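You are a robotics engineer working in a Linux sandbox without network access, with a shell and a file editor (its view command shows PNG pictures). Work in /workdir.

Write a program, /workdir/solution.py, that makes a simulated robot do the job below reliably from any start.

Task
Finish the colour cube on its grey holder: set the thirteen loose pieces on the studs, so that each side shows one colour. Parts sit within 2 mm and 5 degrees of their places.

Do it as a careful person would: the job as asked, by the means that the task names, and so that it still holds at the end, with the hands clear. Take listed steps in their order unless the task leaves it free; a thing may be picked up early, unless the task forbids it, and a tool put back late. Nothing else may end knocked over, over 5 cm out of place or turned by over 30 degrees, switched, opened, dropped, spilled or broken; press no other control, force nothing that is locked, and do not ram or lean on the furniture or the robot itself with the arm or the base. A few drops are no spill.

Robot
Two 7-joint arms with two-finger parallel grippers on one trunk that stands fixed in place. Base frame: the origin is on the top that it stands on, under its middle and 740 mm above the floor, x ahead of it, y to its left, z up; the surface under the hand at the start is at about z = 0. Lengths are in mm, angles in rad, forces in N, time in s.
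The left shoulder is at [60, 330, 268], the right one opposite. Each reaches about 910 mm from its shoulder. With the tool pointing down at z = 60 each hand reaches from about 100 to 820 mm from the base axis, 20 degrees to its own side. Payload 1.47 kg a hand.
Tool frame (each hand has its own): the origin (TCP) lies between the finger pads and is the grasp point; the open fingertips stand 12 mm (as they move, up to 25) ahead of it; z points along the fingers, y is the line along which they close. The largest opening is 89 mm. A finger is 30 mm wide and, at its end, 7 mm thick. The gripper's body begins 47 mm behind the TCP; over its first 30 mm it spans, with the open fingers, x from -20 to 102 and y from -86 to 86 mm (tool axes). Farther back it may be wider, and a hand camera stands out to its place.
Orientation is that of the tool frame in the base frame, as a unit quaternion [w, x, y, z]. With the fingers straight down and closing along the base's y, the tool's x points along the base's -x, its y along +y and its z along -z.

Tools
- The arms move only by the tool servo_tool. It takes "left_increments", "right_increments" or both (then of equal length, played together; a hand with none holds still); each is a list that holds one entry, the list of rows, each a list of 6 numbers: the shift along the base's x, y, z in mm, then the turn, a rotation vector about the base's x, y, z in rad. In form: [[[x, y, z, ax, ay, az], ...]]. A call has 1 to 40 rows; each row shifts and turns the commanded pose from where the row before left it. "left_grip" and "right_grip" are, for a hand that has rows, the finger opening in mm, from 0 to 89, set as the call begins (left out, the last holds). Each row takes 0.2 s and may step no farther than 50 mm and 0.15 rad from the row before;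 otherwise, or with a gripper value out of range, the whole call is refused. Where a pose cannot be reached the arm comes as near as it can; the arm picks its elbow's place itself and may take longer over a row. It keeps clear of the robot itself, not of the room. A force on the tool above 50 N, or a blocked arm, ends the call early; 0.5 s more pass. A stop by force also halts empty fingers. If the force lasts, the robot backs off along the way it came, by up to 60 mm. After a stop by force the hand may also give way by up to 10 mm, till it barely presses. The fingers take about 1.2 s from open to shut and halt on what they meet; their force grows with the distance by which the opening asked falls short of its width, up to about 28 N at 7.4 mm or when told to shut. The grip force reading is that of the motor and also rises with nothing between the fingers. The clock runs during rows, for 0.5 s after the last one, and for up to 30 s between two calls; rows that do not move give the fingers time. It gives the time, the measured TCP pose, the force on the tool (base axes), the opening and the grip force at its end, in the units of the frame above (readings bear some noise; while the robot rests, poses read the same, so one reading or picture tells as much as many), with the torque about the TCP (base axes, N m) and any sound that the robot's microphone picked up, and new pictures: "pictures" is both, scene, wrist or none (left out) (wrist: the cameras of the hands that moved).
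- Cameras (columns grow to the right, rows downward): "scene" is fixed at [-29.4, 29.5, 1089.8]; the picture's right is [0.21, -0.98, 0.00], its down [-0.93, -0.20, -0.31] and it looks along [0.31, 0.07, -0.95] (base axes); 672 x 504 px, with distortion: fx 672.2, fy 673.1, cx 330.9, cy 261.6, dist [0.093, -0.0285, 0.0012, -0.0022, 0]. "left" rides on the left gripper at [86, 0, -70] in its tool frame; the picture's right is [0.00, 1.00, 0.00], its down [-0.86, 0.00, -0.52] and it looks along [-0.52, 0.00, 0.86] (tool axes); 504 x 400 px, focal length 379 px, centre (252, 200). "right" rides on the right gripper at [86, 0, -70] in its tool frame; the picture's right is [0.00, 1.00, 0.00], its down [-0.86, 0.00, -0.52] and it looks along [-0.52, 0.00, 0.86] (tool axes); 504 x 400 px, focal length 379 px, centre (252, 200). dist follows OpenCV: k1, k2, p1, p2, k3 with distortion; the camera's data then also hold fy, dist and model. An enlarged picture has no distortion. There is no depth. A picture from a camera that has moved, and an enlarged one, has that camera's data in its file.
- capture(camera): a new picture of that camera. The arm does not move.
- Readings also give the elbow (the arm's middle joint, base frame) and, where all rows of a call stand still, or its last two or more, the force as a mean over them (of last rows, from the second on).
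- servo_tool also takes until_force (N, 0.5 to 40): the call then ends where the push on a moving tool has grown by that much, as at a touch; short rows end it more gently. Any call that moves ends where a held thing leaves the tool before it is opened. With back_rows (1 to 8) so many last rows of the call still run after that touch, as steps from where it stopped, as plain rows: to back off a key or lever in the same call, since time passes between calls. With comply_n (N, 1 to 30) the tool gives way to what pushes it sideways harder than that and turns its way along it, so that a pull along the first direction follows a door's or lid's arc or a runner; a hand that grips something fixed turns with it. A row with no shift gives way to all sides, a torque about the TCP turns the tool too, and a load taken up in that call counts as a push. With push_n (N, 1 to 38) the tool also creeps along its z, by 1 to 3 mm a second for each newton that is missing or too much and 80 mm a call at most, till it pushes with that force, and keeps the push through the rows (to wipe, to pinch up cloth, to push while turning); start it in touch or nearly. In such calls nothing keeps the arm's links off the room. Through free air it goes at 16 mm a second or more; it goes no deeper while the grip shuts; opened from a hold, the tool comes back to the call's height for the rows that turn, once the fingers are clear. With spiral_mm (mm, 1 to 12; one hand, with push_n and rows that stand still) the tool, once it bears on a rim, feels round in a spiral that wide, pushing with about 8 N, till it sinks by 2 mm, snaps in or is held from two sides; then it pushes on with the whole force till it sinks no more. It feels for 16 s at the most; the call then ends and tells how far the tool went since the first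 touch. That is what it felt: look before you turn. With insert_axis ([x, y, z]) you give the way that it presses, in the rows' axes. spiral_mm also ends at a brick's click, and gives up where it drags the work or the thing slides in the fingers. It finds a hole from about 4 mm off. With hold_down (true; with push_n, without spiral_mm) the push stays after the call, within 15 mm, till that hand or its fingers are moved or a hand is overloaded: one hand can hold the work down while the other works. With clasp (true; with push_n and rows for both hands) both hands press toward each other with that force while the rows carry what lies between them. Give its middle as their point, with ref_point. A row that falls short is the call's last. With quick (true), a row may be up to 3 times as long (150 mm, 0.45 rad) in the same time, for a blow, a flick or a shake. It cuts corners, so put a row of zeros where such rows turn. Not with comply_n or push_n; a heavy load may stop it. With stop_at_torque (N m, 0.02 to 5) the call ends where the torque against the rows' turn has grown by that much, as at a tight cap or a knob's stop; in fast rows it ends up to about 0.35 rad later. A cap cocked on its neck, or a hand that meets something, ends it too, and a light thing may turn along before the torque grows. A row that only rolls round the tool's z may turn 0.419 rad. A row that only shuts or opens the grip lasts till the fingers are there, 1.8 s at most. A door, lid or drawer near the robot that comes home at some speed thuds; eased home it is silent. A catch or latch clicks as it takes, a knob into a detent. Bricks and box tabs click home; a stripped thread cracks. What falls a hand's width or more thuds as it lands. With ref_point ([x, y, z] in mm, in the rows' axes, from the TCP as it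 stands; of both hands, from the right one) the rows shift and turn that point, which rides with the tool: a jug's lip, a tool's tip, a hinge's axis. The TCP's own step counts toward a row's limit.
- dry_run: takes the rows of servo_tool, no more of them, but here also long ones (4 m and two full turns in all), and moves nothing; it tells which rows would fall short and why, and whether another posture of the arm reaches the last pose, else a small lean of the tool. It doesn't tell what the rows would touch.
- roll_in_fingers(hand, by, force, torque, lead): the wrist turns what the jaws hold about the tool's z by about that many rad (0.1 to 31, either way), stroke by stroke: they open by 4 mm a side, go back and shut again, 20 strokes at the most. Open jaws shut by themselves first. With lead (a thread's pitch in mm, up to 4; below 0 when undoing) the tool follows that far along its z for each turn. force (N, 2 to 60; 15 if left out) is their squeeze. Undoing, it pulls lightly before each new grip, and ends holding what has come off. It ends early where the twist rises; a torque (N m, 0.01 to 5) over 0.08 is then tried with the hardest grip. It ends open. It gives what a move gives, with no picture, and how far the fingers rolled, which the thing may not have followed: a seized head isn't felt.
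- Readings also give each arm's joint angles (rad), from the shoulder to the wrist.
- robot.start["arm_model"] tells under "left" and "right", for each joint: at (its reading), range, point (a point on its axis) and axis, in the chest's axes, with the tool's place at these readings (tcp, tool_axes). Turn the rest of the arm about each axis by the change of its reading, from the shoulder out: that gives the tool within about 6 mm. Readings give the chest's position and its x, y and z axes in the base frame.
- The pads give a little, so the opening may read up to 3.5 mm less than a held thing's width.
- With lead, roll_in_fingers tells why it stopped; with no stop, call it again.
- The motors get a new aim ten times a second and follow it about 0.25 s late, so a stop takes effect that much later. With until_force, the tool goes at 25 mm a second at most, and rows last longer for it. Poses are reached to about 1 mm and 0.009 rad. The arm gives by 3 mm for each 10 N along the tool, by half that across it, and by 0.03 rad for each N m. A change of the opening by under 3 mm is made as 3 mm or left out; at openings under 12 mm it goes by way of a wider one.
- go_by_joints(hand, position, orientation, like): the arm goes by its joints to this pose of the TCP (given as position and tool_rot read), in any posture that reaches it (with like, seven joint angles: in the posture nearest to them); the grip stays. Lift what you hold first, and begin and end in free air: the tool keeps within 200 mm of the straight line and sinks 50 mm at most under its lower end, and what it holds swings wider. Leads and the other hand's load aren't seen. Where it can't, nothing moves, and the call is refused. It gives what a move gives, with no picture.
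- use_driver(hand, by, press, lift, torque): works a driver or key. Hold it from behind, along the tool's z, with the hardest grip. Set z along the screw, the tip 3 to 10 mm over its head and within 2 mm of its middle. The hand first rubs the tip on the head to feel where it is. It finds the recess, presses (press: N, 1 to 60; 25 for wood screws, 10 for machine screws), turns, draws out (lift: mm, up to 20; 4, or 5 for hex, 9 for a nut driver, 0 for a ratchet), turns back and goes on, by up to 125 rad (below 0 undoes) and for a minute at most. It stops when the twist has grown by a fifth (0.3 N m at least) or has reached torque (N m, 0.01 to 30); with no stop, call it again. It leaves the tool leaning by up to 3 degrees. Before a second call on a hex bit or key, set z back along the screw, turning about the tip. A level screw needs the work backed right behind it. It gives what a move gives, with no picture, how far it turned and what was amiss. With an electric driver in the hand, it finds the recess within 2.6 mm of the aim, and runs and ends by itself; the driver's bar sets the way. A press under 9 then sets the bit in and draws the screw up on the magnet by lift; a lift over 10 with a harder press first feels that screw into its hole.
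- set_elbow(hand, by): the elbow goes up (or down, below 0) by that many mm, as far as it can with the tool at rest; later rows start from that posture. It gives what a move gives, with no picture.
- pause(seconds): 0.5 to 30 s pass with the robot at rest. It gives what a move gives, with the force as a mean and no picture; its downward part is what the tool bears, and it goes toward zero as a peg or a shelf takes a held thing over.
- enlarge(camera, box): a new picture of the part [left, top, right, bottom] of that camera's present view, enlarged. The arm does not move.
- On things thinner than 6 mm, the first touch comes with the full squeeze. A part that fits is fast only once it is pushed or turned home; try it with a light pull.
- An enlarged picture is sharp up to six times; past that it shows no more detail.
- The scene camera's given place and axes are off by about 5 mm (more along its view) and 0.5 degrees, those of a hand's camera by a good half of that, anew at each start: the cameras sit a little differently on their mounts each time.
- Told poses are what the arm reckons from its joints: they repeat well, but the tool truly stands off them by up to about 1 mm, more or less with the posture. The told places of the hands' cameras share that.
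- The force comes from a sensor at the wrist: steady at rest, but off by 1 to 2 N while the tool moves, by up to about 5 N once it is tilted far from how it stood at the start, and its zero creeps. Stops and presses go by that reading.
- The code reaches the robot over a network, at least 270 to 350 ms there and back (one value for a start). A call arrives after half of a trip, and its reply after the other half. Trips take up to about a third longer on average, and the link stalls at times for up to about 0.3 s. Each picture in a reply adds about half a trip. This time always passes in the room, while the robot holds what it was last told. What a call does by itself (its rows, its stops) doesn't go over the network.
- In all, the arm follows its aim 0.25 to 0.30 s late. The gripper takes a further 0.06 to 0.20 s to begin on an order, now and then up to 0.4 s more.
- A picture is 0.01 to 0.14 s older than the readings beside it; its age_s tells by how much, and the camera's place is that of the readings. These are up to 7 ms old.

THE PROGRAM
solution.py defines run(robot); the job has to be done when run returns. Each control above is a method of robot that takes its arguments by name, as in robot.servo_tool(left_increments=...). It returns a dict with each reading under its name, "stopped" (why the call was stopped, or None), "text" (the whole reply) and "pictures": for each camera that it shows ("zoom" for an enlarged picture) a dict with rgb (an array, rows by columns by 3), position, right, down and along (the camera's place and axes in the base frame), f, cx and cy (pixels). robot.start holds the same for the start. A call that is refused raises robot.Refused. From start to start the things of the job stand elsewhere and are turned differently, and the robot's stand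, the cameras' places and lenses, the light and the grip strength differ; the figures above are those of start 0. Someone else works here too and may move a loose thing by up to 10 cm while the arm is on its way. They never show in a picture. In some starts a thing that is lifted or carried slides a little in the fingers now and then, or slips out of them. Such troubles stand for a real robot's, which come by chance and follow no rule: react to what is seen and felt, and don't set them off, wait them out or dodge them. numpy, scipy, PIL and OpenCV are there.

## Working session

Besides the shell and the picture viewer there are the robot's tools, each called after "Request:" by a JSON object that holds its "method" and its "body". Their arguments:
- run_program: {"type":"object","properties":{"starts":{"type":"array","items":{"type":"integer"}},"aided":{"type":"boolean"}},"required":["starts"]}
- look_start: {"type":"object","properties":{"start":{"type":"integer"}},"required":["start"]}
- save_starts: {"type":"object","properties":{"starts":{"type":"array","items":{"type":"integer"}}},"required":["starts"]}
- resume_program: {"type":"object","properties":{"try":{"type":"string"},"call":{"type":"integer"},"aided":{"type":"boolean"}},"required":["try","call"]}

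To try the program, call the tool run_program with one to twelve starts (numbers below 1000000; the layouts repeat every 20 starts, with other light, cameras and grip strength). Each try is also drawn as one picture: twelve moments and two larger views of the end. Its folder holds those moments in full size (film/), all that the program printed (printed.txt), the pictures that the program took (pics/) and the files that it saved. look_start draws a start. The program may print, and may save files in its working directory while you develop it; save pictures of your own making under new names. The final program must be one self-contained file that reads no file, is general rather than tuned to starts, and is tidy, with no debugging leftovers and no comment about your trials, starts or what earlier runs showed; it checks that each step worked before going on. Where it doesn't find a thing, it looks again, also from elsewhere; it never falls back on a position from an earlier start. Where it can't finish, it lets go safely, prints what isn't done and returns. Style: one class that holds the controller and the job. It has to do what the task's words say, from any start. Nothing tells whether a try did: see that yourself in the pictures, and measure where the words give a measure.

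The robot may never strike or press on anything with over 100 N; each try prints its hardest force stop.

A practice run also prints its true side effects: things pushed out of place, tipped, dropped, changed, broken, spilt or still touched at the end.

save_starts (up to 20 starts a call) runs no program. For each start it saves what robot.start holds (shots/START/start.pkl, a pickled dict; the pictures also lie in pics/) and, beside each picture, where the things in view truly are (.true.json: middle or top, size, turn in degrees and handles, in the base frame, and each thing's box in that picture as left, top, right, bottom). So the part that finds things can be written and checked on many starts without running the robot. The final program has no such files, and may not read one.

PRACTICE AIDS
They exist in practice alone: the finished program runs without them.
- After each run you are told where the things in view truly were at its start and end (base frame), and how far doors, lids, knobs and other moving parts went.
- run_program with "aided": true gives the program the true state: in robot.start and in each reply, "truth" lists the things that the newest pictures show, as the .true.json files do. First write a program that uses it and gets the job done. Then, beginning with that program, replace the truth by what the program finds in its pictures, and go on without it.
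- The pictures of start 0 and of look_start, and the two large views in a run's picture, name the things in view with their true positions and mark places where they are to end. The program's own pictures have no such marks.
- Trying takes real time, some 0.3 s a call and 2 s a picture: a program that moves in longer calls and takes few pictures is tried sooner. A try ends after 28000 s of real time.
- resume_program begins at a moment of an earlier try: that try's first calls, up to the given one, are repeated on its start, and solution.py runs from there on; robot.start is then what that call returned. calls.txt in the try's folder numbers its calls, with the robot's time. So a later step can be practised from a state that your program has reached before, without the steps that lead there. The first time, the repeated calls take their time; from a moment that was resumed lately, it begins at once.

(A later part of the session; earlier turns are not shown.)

```bash
cd /workdir && wc -l dev/core.py && cat dev/mk.sh && cat dev/tail.py
```

```text
1330 dev/core.py
#!/bin/sh
cd /workdir
if [ "$1" = final ]; then cp dev/core.py solution.py; else cat dev/core.py dev/tail.py > solution.py; fi
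if [ "$1" = inject ]; then sed -i 's/^_INJECT = 0/_INJECT = 1/' solution.py; fi
python3 -c "import ast,sys; ast.parse(open('solution.py').read())" && wc -l solution.py


# ---- development harness
import sys, pickle, time, traceback
np.set_printoptions(precision=1, suppress=True, linewidth=250)
_L = SimpleNamespace(me=None, lines=[], fits=[], views=[], n=0, truth=None, t=0.0, short=[], moves=[], last=None)
def _say(*a, loud=False):
    line = f"[{_L.n} {_L.t:.0f}] " + " ".join(str(np.round(x, 2)) if isinstance(x, (float, np.floating)) else str(x) for x in a)
    _L.lines.append(line)
    if loud: _L.short.append(line)
def _stack(): 
    f, out = sys._getframe(2), []
    while f and len(out) < 12:
        if not f.f_code.co_name.startswith(("_", "<")): out.append(f.f_code.co_name)
        f = f.f_back
    return out
class _Robot:
    def __init__(s, r): s.r = r; s.start = r.start; s.Refused = r.Refused
    def __getattr__(s, name):
        def _call(**k):
            _L.n += 1
            if _L.n == 1100: raise RuntimeError("call budget")
            try: out = getattr(s.r, name)(**k)
            except s.r.Refused as e: _say("REFUSED", name, _stack()[:3], str(e)[:150]); raise
            _L.t = out.get("t", _L.t)
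            if out.get("truth") is not None and out.get("pictures"): _L.truth = out["truth"]
            if name == "dry_run":
                if "fall short" in out["text"]: _say("dry", _stack()[1:4], out["text"][:200])
            elif name in ("servo_tool", "go_by_joints"):
                h = k.get("hand") or ("left" if "left_increments" in k else "right")
                _L.moves.append(dict(n=_L.n, name=name, hand=h, k=k, before=(_L.last or s.start)[h + "_joint angles"], after=out[h + "_joint angles"], stopped=out["stopped"], pos=out[h + "_position"], who=_stack()[:4])); _L.last = out
                extra = [x[:160] for x in out["text"].split("\n") if not x.startswith(("left", "right", "chest", "t:", "stopped", "truth", "stops so"))]
                _say("  ", "/".join(_stack()[:3]), h, out[h + "_position"], "o", out[h + "_opening"], "F", out[h + "_force"], (out["stopped"] or "")[:90], extra or "")
                if out["stopped"] and "until_force" not in k: _say("STOP", _stack()[:3], out[h + "_position"], out["stopped"][:70], loud=True)
            return out
        return _call
_refine = refine
def refine(view, model, origin, axes, freedom, frame=np.eye(3)):
    out = _refine(view, model, origin, axes, freedom, frame)
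    who = [w for w in _stack() if w not in ("fit_loose_piece", "refine")][0]
    if who != "observe":
        edges = model(*out[1:]); _L.fits.append((who, _L.n, out[0], view.index, project(view, edges[:, 0])))
    if who not in ("observe", "examine", "note_perched"): _say("   fit", who, "q", out[0], out[1], "d", (out[1] - origin) @ frame, np.degrees(turn_between(axes, out[2]) @ frame))
    return out
def _wrap(name, show):
    f = getattr(CubeBuilder, name)
    def _g(self, *a, **k):
        t = time.process_time(); out = f(self, *a, **k); show(self, out, *a, **k); return out
    setattr(CubeBuilder, name, _g)
def _pic(s, v, hand, *a):
    v.index = len(_L.views)
    _L.views.append(dict(png=cv2.imencode(".png", v.rgb.astype(np.uint8))[1], eye=v.eye, axes=v.axes, f=v.f, centre=v.centre, size=v.size, hand=hand, tool=s.tool(hand), opening=s.opening(hand), who=_stack()[:3], n=_L.n, args=a, truth=_L.truth, cube=s.cube.get(hand), built=list(s.built), locals={k: x for k, x in sys._getframe(2).f_locals.items() if k in ("cell", "face", "hold")}))
_wrap("picture", _pic)
def _near(p):
    T = [t for t in _L.truth or [] if "piece" in t["name"]]
    if not T: return ""
    t = min(T, key=lambda t: np.linalg.norm(t["centre"] - p)); return f'{t["name"][:4]} {np.array(t["centre"]) - p} yaw {t["yaw"]} tilt {t["tilt"]}'
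def _labels(s, p):
    out = [""] * 5
    for f, c, q in p.colours: out[f] += "BKPTU."[colour_costs(c, s.palette()).argmin()]
    return ",".join(out)
_wrap("examine", lambda s, p, hand, c: _say("  examine", c, "NONE q" if p is None else f"{p.centre} {_labels(s, p)}", [f for f in _L.fits if f[0] == "examine"][-1][2], _near(c if p is None else p.centre)))
_wrap("observe", lambda s, o, hand: _say("observed", len(s.pieces), "known", sum(p.cell is not None for p in s.pieces), "of", len(s.wanted()), "chance", s.chance.sum()))
_wrap("overview", lambda s, o, hand: _say("   wall", MAP[0, s.free[0].sum(0) > 10, 1].max(initial=0)))
_wrap("overhang", lambda s, o, hand, p: o and _say("   overhang", o, _stack()[:4]))
_wrap("calibrate", lambda s, o, hand, *a: _say("cal", hand, s.cube[hand][0], np.degrees(heading(s.cube[hand][1][:, 0])), s.lens[hand].eye, loud=False))
_wrap("look_in_hand", lambda s, o, hand, cell, face, hold, tilt: _say("inhand", cell, face, None if o is None else (o[0] - hold, round(float(np.degrees(o[1])), 1)), _L.fits[-1][2], _near(s.tool(hand)[0]), loud=o is None or np.linalg.norm(o[0] - hold) > 2.5 or abs(o[1]) > 0.06))
_wrap("pick", lambda s, o, piece, way: _say("pick", way.key, way.pose[:3], o, way.hold, way.skew, loud=o is False or o and way.leans is not None))
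_wrap("place", lambda s, o, cell, way: _say("place", cell, o))
_wrap("check", lambda s, o, hand, cell: _say("check", cell, o, _near(cell_centre(*s.cube[hand], cell)), loud=not o))
_wrap("add_perched", lambda s, o, c, axes, trust: _say("  perched", c, "tilt", np.degrees(np.arccos(min(np.abs(axes[2]).max(), 1))), "q", trust, _near(c)))
_wrap("inspect", lambda s, o, cells, *a: _say("inspect", len(o), "of", len(cells), loud=len(o) != 13))
for _name in ("set_down", "lose"):
    if hasattr(CubeBuilder, _name): _wrap(_name, lambda s, o, *a, _name=_name: _say(_name, s.tool(s.active)[0], o, loud=o is False))
_INJECT = 0
_travel = CubeBuilder.travel
def _travel_drop(s, hand, goal, grip=None, then=(), hold=None):
    if _INJECT and hold is not None and _stack()[0] == "place" and _L.drops < 3 and _L.rng.random() < 0.3:
        _L.drops += 1
        ok = _travel(s, hand, shifted(goal, np.r_[_L.rng.normal(size=2) * _L.rng.choice([2, 15, 35]), 0]), grip, then, hold)
        if ok:
            _say("DROP at", s.tool(hand)[0] - s.cube[hand][0], "built", len(s.built) - len(GIVEN), loud=True); s.grip(hand, 32); s.grip(hand, SQUEEZE)
        return False
    return _travel(s, hand, goal, grip, then, hold)
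CubeBuilder.travel = _travel_drop
def run(robot):
    _L.drops = 0; _L.rng = np.random.default_rng(int(robot.start["pictures"]["left"]["rgb"].sum()))
    t = time.time(); me = _L.me = CubeBuilder(_Robot(robot))
    try: me.run()
    except Exception as e: _say("EXC", traceback.format_exc(), loud=True)
    _say("palette", np.round(me.palette() * 100).tolist())
    _say("END open", me.wanted(), "pics", len(_L.views), "real", round(time.time() - t), loud=True)
    open("trace.txt", "w").write("\n".join(_L.lines) + "\n"); pickle.dump((_L.views, _L.fits), open("views.pkl", "wb")); pickle.dump((_L.moves, me.free, {k: v for k, v in robot.start.items() if k != "pictures"}), open("moves.pkl", "wb"))
    print("\n".join(_L.short[-14:]))
```

```bash
cd /workdir && sed -n 1,480p dev/core.py
```

```text
"""Finishes the colour cube: finds the loose pieces, reads their stickers and sets each on its stud.

Lengths are in mm and angles in rad. A tool pose is [x, y, z, yaw, lean]: without lean the fingers
point straight down, and a positive lean raises the side on which the camera rides.
A box is (centre, axes, half sizes). A cell is a place in the cube, as (x, y, layer).
"""
import itertools
from collections import Counter
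from contextlib import suppress
from types import SimpleNamespace

import cv2
import numpy as np
from scipy.ndimage import maximum_filter1d
from scipy.optimize import least_squares, linear_sum_assignment
from scipy.spatial.transform import Rotation

HANDS = ("left", "right")
UP = np.array([0.0, 0.0, 1.0])
FACES = np.array([[1, 0, 0], [0, 1, 0], [-1, 0, 0], [0, -1, 0], [0, 0, 1], [0, 0, -1]], float)
TOP, BLANK = 4, 5
QUARTER = np.pi / 2
EDGES = [(a, b, np.cross(a, b)) for a, b in itertools.combinations(FACES, 2) if a @ b == 0]
CUBE_TURNS = Rotation.create_group("O").as_matrix().round()

# The kit.
HALF = np.array([12.2, 12.2, 12.5])
PITCH, DECK, STUD, HOLDER, EAR = 25.0, 18.0, 8.0, 54.0, 77.0
BEVEL, STICKER, STICKER_CORNER = 1.3, 10.38, 4.0
GIVEN = [(x, y, layer) for layer in (0, 1) for x in (-1, 0, 1) for y in (-1, 0, 1) if not (layer and x and y)]
ORDER = [(1, 1, 1), (1, -1, 1), (-1, -1, 1), (-1, 1, 1), (0, 0, 2), (1, 0, 2), (-1, 0, 2), (0, 1, 2), (0, -1, 2),
         (1, 1, 2), (1, -1, 2), (-1, -1, 2), (-1, 1, 2)]

# The hand and its moves.
TIP, WRIST = 25.0, 247.0
GRIP_DEPTH = 7.5
WIDE, READY, LET_GO, SQUEEZE = 89, 35, 27.5, 10
CARRY_HEIGHT, TRAVEL_HEIGHT, SWING_HEIGHT, SURVEY_HEIGHT = 85.0, 145.0, 225.0, 280.0
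MAX_TWIST = 2.8
# Leans at taking and at setting down; where they differ, the piece is rolled onto its next face.
LEANS = [(0, 0), (-0.35, -0.35), (0.35, 0.35), (-0.55, -0.55), (0.7, 0.7),
         (-0.35, 0.87), (0, 1.08), (0.87, -0.35), (0.72, -0.35)]
# Where a piece may sit in the tool's frame while it is only being moved, from the firmest grip to the most sparing.
HOLDS = np.array([[-4, 0, 22], [0, 0, 29], [-7, 0, 28], [7, 0, 28], [0, 0, 32]], float)

# Pictures. A contrast weighs the red, green and blue by which the inner side of an edge exceeds the outer.
# A shade is the logarithm of brightness, of blue against red, and of green against both.
SHADE = np.array([[1 / 3, 1 / 3, 1 / 3], [-1, 0, 1], [-0.75, 1.5, -0.75]])
BODY_CONTRAST = np.array([-0.9, 0.0, 1.6])
BRIGHTER = np.array([0.2, 0.5, 0.3])
ANY_CONTRAST = np.zeros(3)
MAP_STEP = 4.0
MAP = np.stack(np.meshgrid(np.arange(-40, 800, MAP_STEP), np.arange(-800, 800, MAP_STEP), [0.0],
                           indexing="ij"), -1)[:, :, 0]
COARSE = np.s_[3::6, 3::6]


def turn(x=0.0, y=0.0, z=0.0):
    return Rotation.from_rotvec([x, y, z]).as_matrix()


def turn_between(first, second):
    return Rotation.from_matrix(second @ first.T).as_rotvec()


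def wrap(angle):
    return (angle + np.pi) % (2 * np.pi) - np.pi


def heading(vector):
    return np.arctan2(vector[1], vector[0])


def unit(vector):
    return vector / np.linalg.norm(vector, axis=-1, keepdims=True)


def apart(first, second):
    """Horizontal distance."""
    return np.linalg.norm(np.asarray(first)[..., :2] - np.asarray(second)[..., :2], axis=-1)


def grid(radius, step, axes=np.eye(3)[:2]):
    ticks = np.arange(-int(radius / step), int(radius / step) + 1) * step
    return np.array(list(itertools.product(ticks, repeat=len(axes)))) @ axes


def tool_axes(pose):
    return turn(z=pose[3]) @ turn(y=pose[4]) @ np.diag([-1.0, 1.0, -1.0])


def at_height(pose, height):
    return np.array([pose[0], pose[1], height, pose[3], pose[4]])


def shifted(pose, offset):
    return pose + np.r_[offset, 0, 0]


def nearest_cube_turn(axes):
    return CUBE_TURNS[np.argmax((CUBE_TURNS * axes).sum((1, 2)))]


def cell_centre(origin, axes, cell):
    return origin + axes @ (np.array(cell) * PITCH + (DECK + HALF[2]) * UP)


def stickers_of(cell):
    """The faces of a cell that lie on a coloured side of the cube."""
    return [face for face in range(5) if FACES[face] @ cell == (2 if face == TOP else 1)]


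def hand_boxes(position, axes, opening):
    """The fingers, their linkage, the camera bracket and the wrist."""
    tip = np.interp(opening, [0, 20, 40, 60, 89], [24.6, 25.4, 24.4, 21.3, 12.4])
    parts = [([0, side * (opening / 2 + thick), tip - back - 40], [wide, thick, 40])
             for side in (-1, 1) for wide, thick, back in ((15, 4, 0), (16, 8, 15), (20, 21, 35))]
    parts += [([52, 0, -72], [52, 25, 25]), ([0, 0, -140], [45, 45, 63])]
    return [(position + axes @ centre, axes, np.array(half, float)) for centre, half in parts]


def box_points(boxes):
    lattice = grid(1, 0.25, np.eye(3))
    shell = lattice[np.abs(lattice).max(1) == 1]
    return np.concatenate([centre + (shell * half) @ axes.T for centre, axes, half in boxes])


def box_distance(points, boxes):
    gaps = [np.abs((points - centre) @ axes) - half for centre, axes, half in boxes]
    return np.min([np.linalg.norm(np.maximum(gap, 0), axis=-1) + np.minimum(gap.max(-1), 0) for gap in gaps], 0)


def blocked(eye, points, boxes, length=1.0):
    """Whether the rays to the points meet a box within `length` times their own length."""
    hit = np.zeros(len(points), bool)
    for centre, axes, half in boxes:
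        start, step = (eye - centre) @ axes, (points - eye) @ axes + 1e-9
        a, b = (-half - start) / step, (half - start) / step
        near, far = np.minimum(a, b).max(1), np.maximum(a, b).min(1)
        hit |= (near < far) & (near < length) & (far > 0)
    return hit


def project(view, points):
    local = (points - view.eye) @ view.axes
    return view.f * local[..., :2] / np.maximum(local[..., 2:], 1.0) + view.centre


def pixels_per_mm(view, point):
    return view.f / max((point - view.eye) @ view.axes[:, 2], 1.0)


def visible(view, points, screens=(), margin=3):
    pixels = project(view, points)
    seen = ((pixels >= margin) & (pixels <= view.size - 1 - margin)).all(-1)
    seen[seen] = ~blocked(view.eye, points[seen], screens)
    return seen


def sample(image, pixels):
    flat = pixels.reshape(-1, 2).astype(np.float32)
    padded = np.resize(flat, (len(flat) // 1024 + 1, 1024, 2))
    values = cv2.remap(image, padded, None, cv2.INTER_LINEAR, borderMode=cv2.BORDER_REPLICATE)
    return values.reshape(-1, *image.shape[2:])[:len(flat)].reshape(*pixels.shape[:-1], *image.shape[2:])


def shade(rgb):
    return np.log(rgb + 5) @ SHADE.T


def contrast_of(colour):
    """The contrast that tells a sticker of this shade from its white rim, more by hue than by brightness."""
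    step = np.expm1(np.linalg.solve(SHADE, colour))
    return unit(step - 0.8 * step.mean() - 1e-3)


def off_table(view):
    """0 where the picture shows bare wood, 1 where it shows anything else."""
    tints = shade(view.smooth)[..., 1:]
    wood = tints[(tints[..., 0] < -0.3) & (np.abs(tints[..., 1]) < 0.25)]
    if len(wood) < 100:
        return np.ones(tints.shape[:2], np.float32)
    return np.clip(np.linalg.norm(tints - np.median(wood, 0), axis=-1) / 0.2 - 1, 0, 1).astype(np.float32)


def ring_mean(values, seen, inner, outer):
    """Mean of the seen values in a ring round each map point, and the share of the ring that was seen."""
    radius = np.linalg.norm(grid(outer, MAP_STEP), axis=1)
    kernel = ((radius >= inner) & (radius <= outer)).reshape(round(len(radius) ** 0.5), -1).astype(np.float32)
    weight = cv2.filter2D(seen.astype(np.float32), -1, kernel, borderType=cv2.BORDER_CONSTANT)
    total = cv2.filter2D(values * seen, -1, kernel, borderType=cv2.BORDER_CONSTANT)
    return total / np.maximum(weight, 0.5), weight / kernel.sum()


def islands(view, screens, height, radius, ring):
    """Middles of the patches of about this radius that are not wood but have wood round them, clearest first."""
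    points = MAP + height * UP
    seen = visible(view, points, screens)
    thing = sample(off_table(view), project(view, points))
    core, core_seen = ring_mean(thing, seen, 0, radius)
    around, around_seen = ring_mean(thing, seen, *ring)
    score = (core - around) * (core > 0.5) * (core_seen > 0.95) * (around_seen > 0.4)
    peaks = (score > 0.3) & (score == cv2.dilate(score, np.ones((9, 9))))
    found = []
    for point in points[peaks][np.argsort(-score[peaks])]:
        if all(apart(point, other) > 1.3 * radius for other in found):
            found.append(point)
    return found


def edge_rows(*columns):
    """Edge samples; each has a point, a tangent, an outward direction and a contrast."""
    return np.stack(np.broadcast_arrays(*columns), 1)


def placed(edges, origin, axes):
    edges = np.concatenate([np.zeros((0, 4, 3)), *edges])
    edges[:, :3] = edges[:, :3] @ axes.T
    edges[:, 0] += origin
    return edges


def face_axes(normal):
    across = np.roll(normal, 1)
    return across, np.cross(normal, across)


def body_edges(eye, centre, axes, contrast=BODY_CONTRAST, half=HALF, creases=False):
    """The outline of a bevelled block as seen from `eye`; with creases, also the near edges of its top."""
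    edges = []
    for a, b, along in EDGES:
        core = (a + b) * (half - BEVEL)
        sight = (eye - centre) @ axes - core
        line = core + np.linspace(-1, 1, 9)[:, None] * along * (half - 3)
        if (sight @ a) * (sight @ b) < 0:
            out = unit(np.cross(along, sight))
            out *= np.sign(out @ (a + b))
            edges.append(edge_rows(line + BEVEL * out, along, out, contrast))
        elif creases and sight @ a > 0 and b[2] > 0:
            edges.append(edge_rows(line + BEVEL * unit(a + b), along, a, BRIGHTER))
    return placed(edges, centre, axes)


def sticker_edges(eye, centre, axes, faces, palette=None):
    """The outlines of those stickers of a piece that face `eye`."""
    edges = []
    straight = STICKER - STICKER_CORNER
    for face in faces:
        middle = FACES[face] * (HALF + 0.1)
        if unit((eye - centre) @ axes - middle) @ FACES[face] > 0.25:
            contrast = -BRIGHTER if palette is None else contrast_of(palette[face])
            u, v = face_axes(FACES[face])
            for out, along in ((u, v), (v, -u), (-u, -v), (-v, u)):
                line = middle + STICKER * out + np.linspace(-straight, straight, 6)[:, None] * along
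                corner = middle + straight * (out + along) + STICKER_CORNER * unit(out + along)
                edges += [edge_rows(line, along, out, contrast),
                          edge_rows(corner[None], unit(along - out), unit(out + along), contrast)]
    return placed(edges, centre, axes)


def clear_edges(view, edges, screens):
    """The edges that are in the picture and neither behind one of the screens nor in front of it."""
    outline = edges[:, 3].sum(1) >= 0
    backed = outline & blocked(view.eye, edges[:, 0] + edges[:, 2], screens, 9)
    return edges[visible(view, edges[:, 0], screens) & ~backed]


def cube_edges(view, cells, screens, origin, axes):
    boxes = {cell: (cell_centre(origin, axes, cell), axes, HALF + 0.4) for cell in cells}
    parts = []
    for cell, (centre, _, _) in boxes.items():
        edges = np.concatenate([body_edges(view.eye, centre, axes),
                                sticker_edges(view.eye, centre, axes, stickers_of(cell))])
        parts.append(clear_edges(view, edges, screens + [box for other, box in boxes.items() if other != cell]))
    return np.concatenate(parts)


def edge_pixels(view, edges):
    """Where the edges lie in the picture, and their directions there: along and outward."""
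    pixels = project(view, edges[:, 0])
    along = unit(project(view, edges[:, 0] + 0.1 * edges[:, 1]) - pixels)
    normal = along[:, ::-1] * [1, -1]
    outward = project(view, edges[:, 0] + 0.1 * edges[:, 2]) - pixels
    return pixels, along, normal * np.sign((normal * outward).sum(1))[:, None]


def edge_strength(step, contrast):
    return np.where(contrast.any(-1), (step * contrast).sum(-1), 0.6 * np.linalg.norm(step, axis=-1))


def search(view, model, origin, attitudes, shifts, blur):
    """The score, place and attitude of the best match of a model's edges among the given guesses."""
    span = max(0.8, blur * pixels_per_mm(view, origin))
    image = cv2.GaussianBlur(view.rgb, (0, 0), 0.7 * span)
    best = (0.0, origin, attitudes[0])
    for axes in attitudes:
        edges = model(origin, axes)
        if len(edges) < 12:
            continue
        normal = edge_pixels(view, edges)[2] * span
        pixels = project(view, edges[:, 0] + shifts[:, None])
        inner, outer = sample(image, pixels - normal), sample(image, pixels + normal)
        score = np.tanh(4 * edge_strength(inner - outer, edges[:, 3]) / ((inner + outer).mean(-1) + 30)).mean(1)
        if score.max() > best[0]:
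            best = (score.max(), origin + shifts[score.argmax()], axes)
    return best


def find_edges(view, edges, span):
    """Looks `span` mm to either side of each edge sample; gives the pixels found, their normals and which are good."""
    pixels, along, normal = edge_pixels(view, edges)
    scale = pixels_per_mm(view, edges[:, 0].mean(0))
    count = int(np.ceil(max(1.5, span * scale) * 2)) + 2
    offsets = np.arange(-count, count + 1) / 2
    line = pixels[:, None] + offsets[:, None] * normal[:, None]
    profile = np.mean([sample(view.smooth, line + k * scale * along[:, None]) for k in (-0.6, 0, 0.6)], 0)
    slope = edge_strength(profile[:, :-2] - profile[:, 2:], edges[:, None, 3])
    peak = (slope * np.exp(-0.5 * (offsets[1:-1] / offsets[-1]) ** 2))[:, 1:-1].argmax(1) + 1
    before, top, after = (slope[np.arange(len(edges)), peak + k] for k in (-1, 0, 1))
    shift = np.clip(0.5 * (before - after) / np.minimum(before - 2 * top + after, -1e-6), -1, 1)
    good = (top > 1.0 + 0.025 * profile.mean((1, 2))) & (top >= np.maximum(before, after) - 0.1)
    return pixels + (offsets[peak + 1] + shift / 2)[:, None] * normal, normal, good


def tempered(errors):
    """Errors for a least-squares fit in which the large ones count for little."""
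    return np.sign(errors) * np.sqrt(np.log1p(errors ** 2))


def refine(view, model, origin, axes, freedom, frame=np.eye(3)):
    """Fits a model to the picture's edges, free to shift and turn about as far as `freedom` in the axes of `frame`.

    Gives the share of the model's edges that the picture bears out, and the place and attitude.
    """
    def pose(x):
        return origin + frame @ (x * freedom)[:3], turn(*frame @ (x * freedom)[3:]) @ axes

    def errors(x, local, found, normal):
        place, attitude = pose(x)
        return ((project(view, local @ attitude.T + place) - found) * normal).sum(1)

    def misfit(x, tolerance, *matches):
        return np.r_[tempered(errors(x, *matches) / tolerance), x]

    x, support = np.zeros(6), 0.0
    scale = pixels_per_mm(view, origin)
    for span in (2.0, 1.2, 0.8):
        place, attitude = pose(x)
        edges = model(place, attitude)
        if len(edges) < 12:
            return 0.0, place, attitude
        found, normal, good = find_edges(view, edges, span)
        matches = (edges[good, 0] - place) @ attitude, found[good], normal[good]
        x = least_squares(misfit, x, max_nfev=20, args=(max(0.4, 0.2 * span * scale), *matches)).x
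        support = np.sum(np.abs(errors(x, *matches)) < max(0.7, 0.45 * scale)) / len(edges)
    return (support, *pose(x))


def resting_height(tilt):
    return (HALF[2] - BEVEL) * (np.cos(tilt) + abs(np.sin(tilt))) + BEVEL


def fit_loose_piece(view, centre, screens, tilts=(0.0,)):
    """Support, score, middle and axes of a piece that rests on the table near `centre`, at about one of these tilts."""
    def outline(place, axes):
        return clear_edges(view, body_edges(view.eye, place, axes), screens)

    def marks(place, axes):
        return clear_edges(view, np.concatenate([body_edges(view.eye, place, axes, creases=True),
                                                 sticker_edges(view.eye, place, axes, [TOP])]), screens)

    fits = []
    for tilt, model in [(tilt, outline) for tilt in tilts] if any(tilts) else [(0.0, marks), (0.0, outline)]:
        attitudes = [turn(z=QUARTER * k / 12) @ turn(x=tilt) for k in range(48 if tilt else 12)]
        score, place, axes = search(view, model, np.r_[centre[:2], resting_height(tilt)], attitudes, grid(12, 1.0), 0.7)
        lean = 0.08 if tilt else 0.003
        support, place, axes = refine(view, outline, place, axes, np.array([5, 5, 0.3, lean, lean, 0.3]))
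        fits.append((support * min(1, len(outline(place, axes)) / 36), score, place, axes))
        if not 0.3 < fits[-1][0] < 0.8 and not tilt:
            break
    return max(fits, key=lambda fit: fit[0])


def sticker_poses(view):
    """For each patch that is shaped like a sticker, its middle and the two attitudes in which it would look so."""
    square = STICKER * np.array([[-1, 1, 0], [1, 1, 0], [1, -1, 0], [-1, -1, 0]], float)
    intrinsics = np.array([[view.f, 0, view.centre[0]], [0, view.f, view.centre[1]], [0, 0, 1]])
    darkest, middles = view.smooth.min(-1), []
    for level in np.geomspace(220, 12, 24):
        for contour in cv2.findContours(np.uint8(darkest < level), cv2.RETR_LIST, cv2.CHAIN_APPROX_NONE)[0]:
            moments = cv2.moments(contour)
            area = moments["m00"]
            second = np.array([[moments["mu20"], moments["mu11"]], [moments["mu11"], moments["mu02"]]])
            if not 120 < area < view.size.prod() / 8 or np.linalg.eigvalsh(second)[0] < 2 * area:
                continue
            middle = np.array([moments["m10"], moments["m01"]]) / area
            spread = np.linalg.cholesky(second / area)
            rim = np.linalg.solve(spread, (contour[:, 0] - middle).T).T @ [1, 1j]
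            diagonals = np.exp(1j * (np.angle((rim ** 4).sum()) / 4 + QUARTER * np.arange(4)))
            sides = (rim[:, None] / diagonals / np.exp(0.5j * QUARTER)).real.max(1)
            if sides.std() > 0.085 or any(apart(middle, other) < 3 for other in middles):
                continue
            corners = middle + 2.49 * np.c_[diagonals.real, diagonals.imag] @ spread.T
            _, turns, places, _ = cv2.solvePnPGeneric(square, corners, intrinsics, None, flags=cv2.SOLVEPNP_IPPE_SQUARE)
            middles.append(middle)
            yield view.eye + view.axes @ places[0].ravel(), [view.axes @ turn(*angles.ravel()) for angles in turns]


def face_quality(view, centre, axes):
    """How well each of a piece's five upper faces shows in a view, from 0 to 1."""
    return np.clip((unit(view.eye - centre) @ axes @ FACES[:5].T - 0.28) / 0.2, 0, 1)


def face_colour(view, centre, axes, face, screens):
    """The shade of a face's sticker area against that of its white rim; None where it is hidden."""
    def square(half):
        ticks = np.linspace(-6, 6, 5)[:, None]
        u, v = face_axes(FACES[face])
        local = np.concatenate([half * out + ticks * along for out, along in ((u, v), (-u, v), (v, u), (-v, u))])
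        points = centre + (FACES[face] * HALF + local) @ axes.T
        return sample(view.smooth, project(view, points[visible(view, points, screens)]))

    sticker, rim = square(7.5), square(11.2)
    if min(len(sticker), len(rim)) < 10:
        return None
    return shade(np.median(sticker, 0)) - shade(np.median(rim, 0))


def colour_costs(colour, palette):
    """How badly a colour matches each of the palette's, which glare or blur may have paled."""
    strength = np.clip(palette @ colour / np.maximum((palette ** 2).sum(1), 1e-6), 0.5, 1.3)
    return np.minimum(((colour - strength[:, None] * palette) ** 2).sum(1) / (2 * 0.1 ** 2), 10.0)


def sticker_layouts(cell):
    """Each way in which the piece for a cell can lie: its attitude, and the colour on each upper face."""
    layouts = {}
    for attitude in CUBE_TURNS:
        faces = (FACES[:5] @ attitude @ FACES.T).argmax(1)
        layouts.setdefault(tuple(face if face in stickers_of(cell) else BLANK for face in faces), attitude)
    return np.array(list(layouts.values())), np.array(list(layouts))


class CubeBuilder:
    """Drives both arms, keeps track of what their cameras have seen, and builds the cube."""

    def __init__(self, robot):
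        self.robot = robot
        self.state = robot.start
        self.aim = {hand: self.tool(hand) for hand in HANDS}
        self.lens = {hand: self.nominal_lens(hand) for hand in HANDS}
        self.active = None
        self.grasp = None
        self.cube = {}
        self.built = list(GIVEN)
        self.pieces = []
        self.layouts = {cell: sticker_layouts(cell) for cell in ORDER}
        self.colours = [[] for _ in range(5)]
        self.free = np.zeros((2, *MAP.shape[:2]), bool)
        self.chance = np.zeros(MAP[COARSE].shape[:2])
        self.viewpoints = []
        self.lost = False
        self.tried = Counter()

    # Arms

    def tool(self, hand):
        """The measured place and axes of a hand's tool."""
        w, x, y, z = self.state[f"{hand}_tool_rot"]
        return np.array(self.state[f"{hand}_position"], float), Rotation.from_quat([x, y, z, w]).as_matrix()

    def pose(self, hand):
        """The pose last commanded."""
        position, axes = self.aim[hand]
        yaw = heading(axes[:, 1]) - QUARTER
        return np.r_[position, yaw, np.arcsin(np.clip(axes[2, 0], -1, 1))]

    def opening(self, hand):
        return self.state[f"{hand}_opening"]
```

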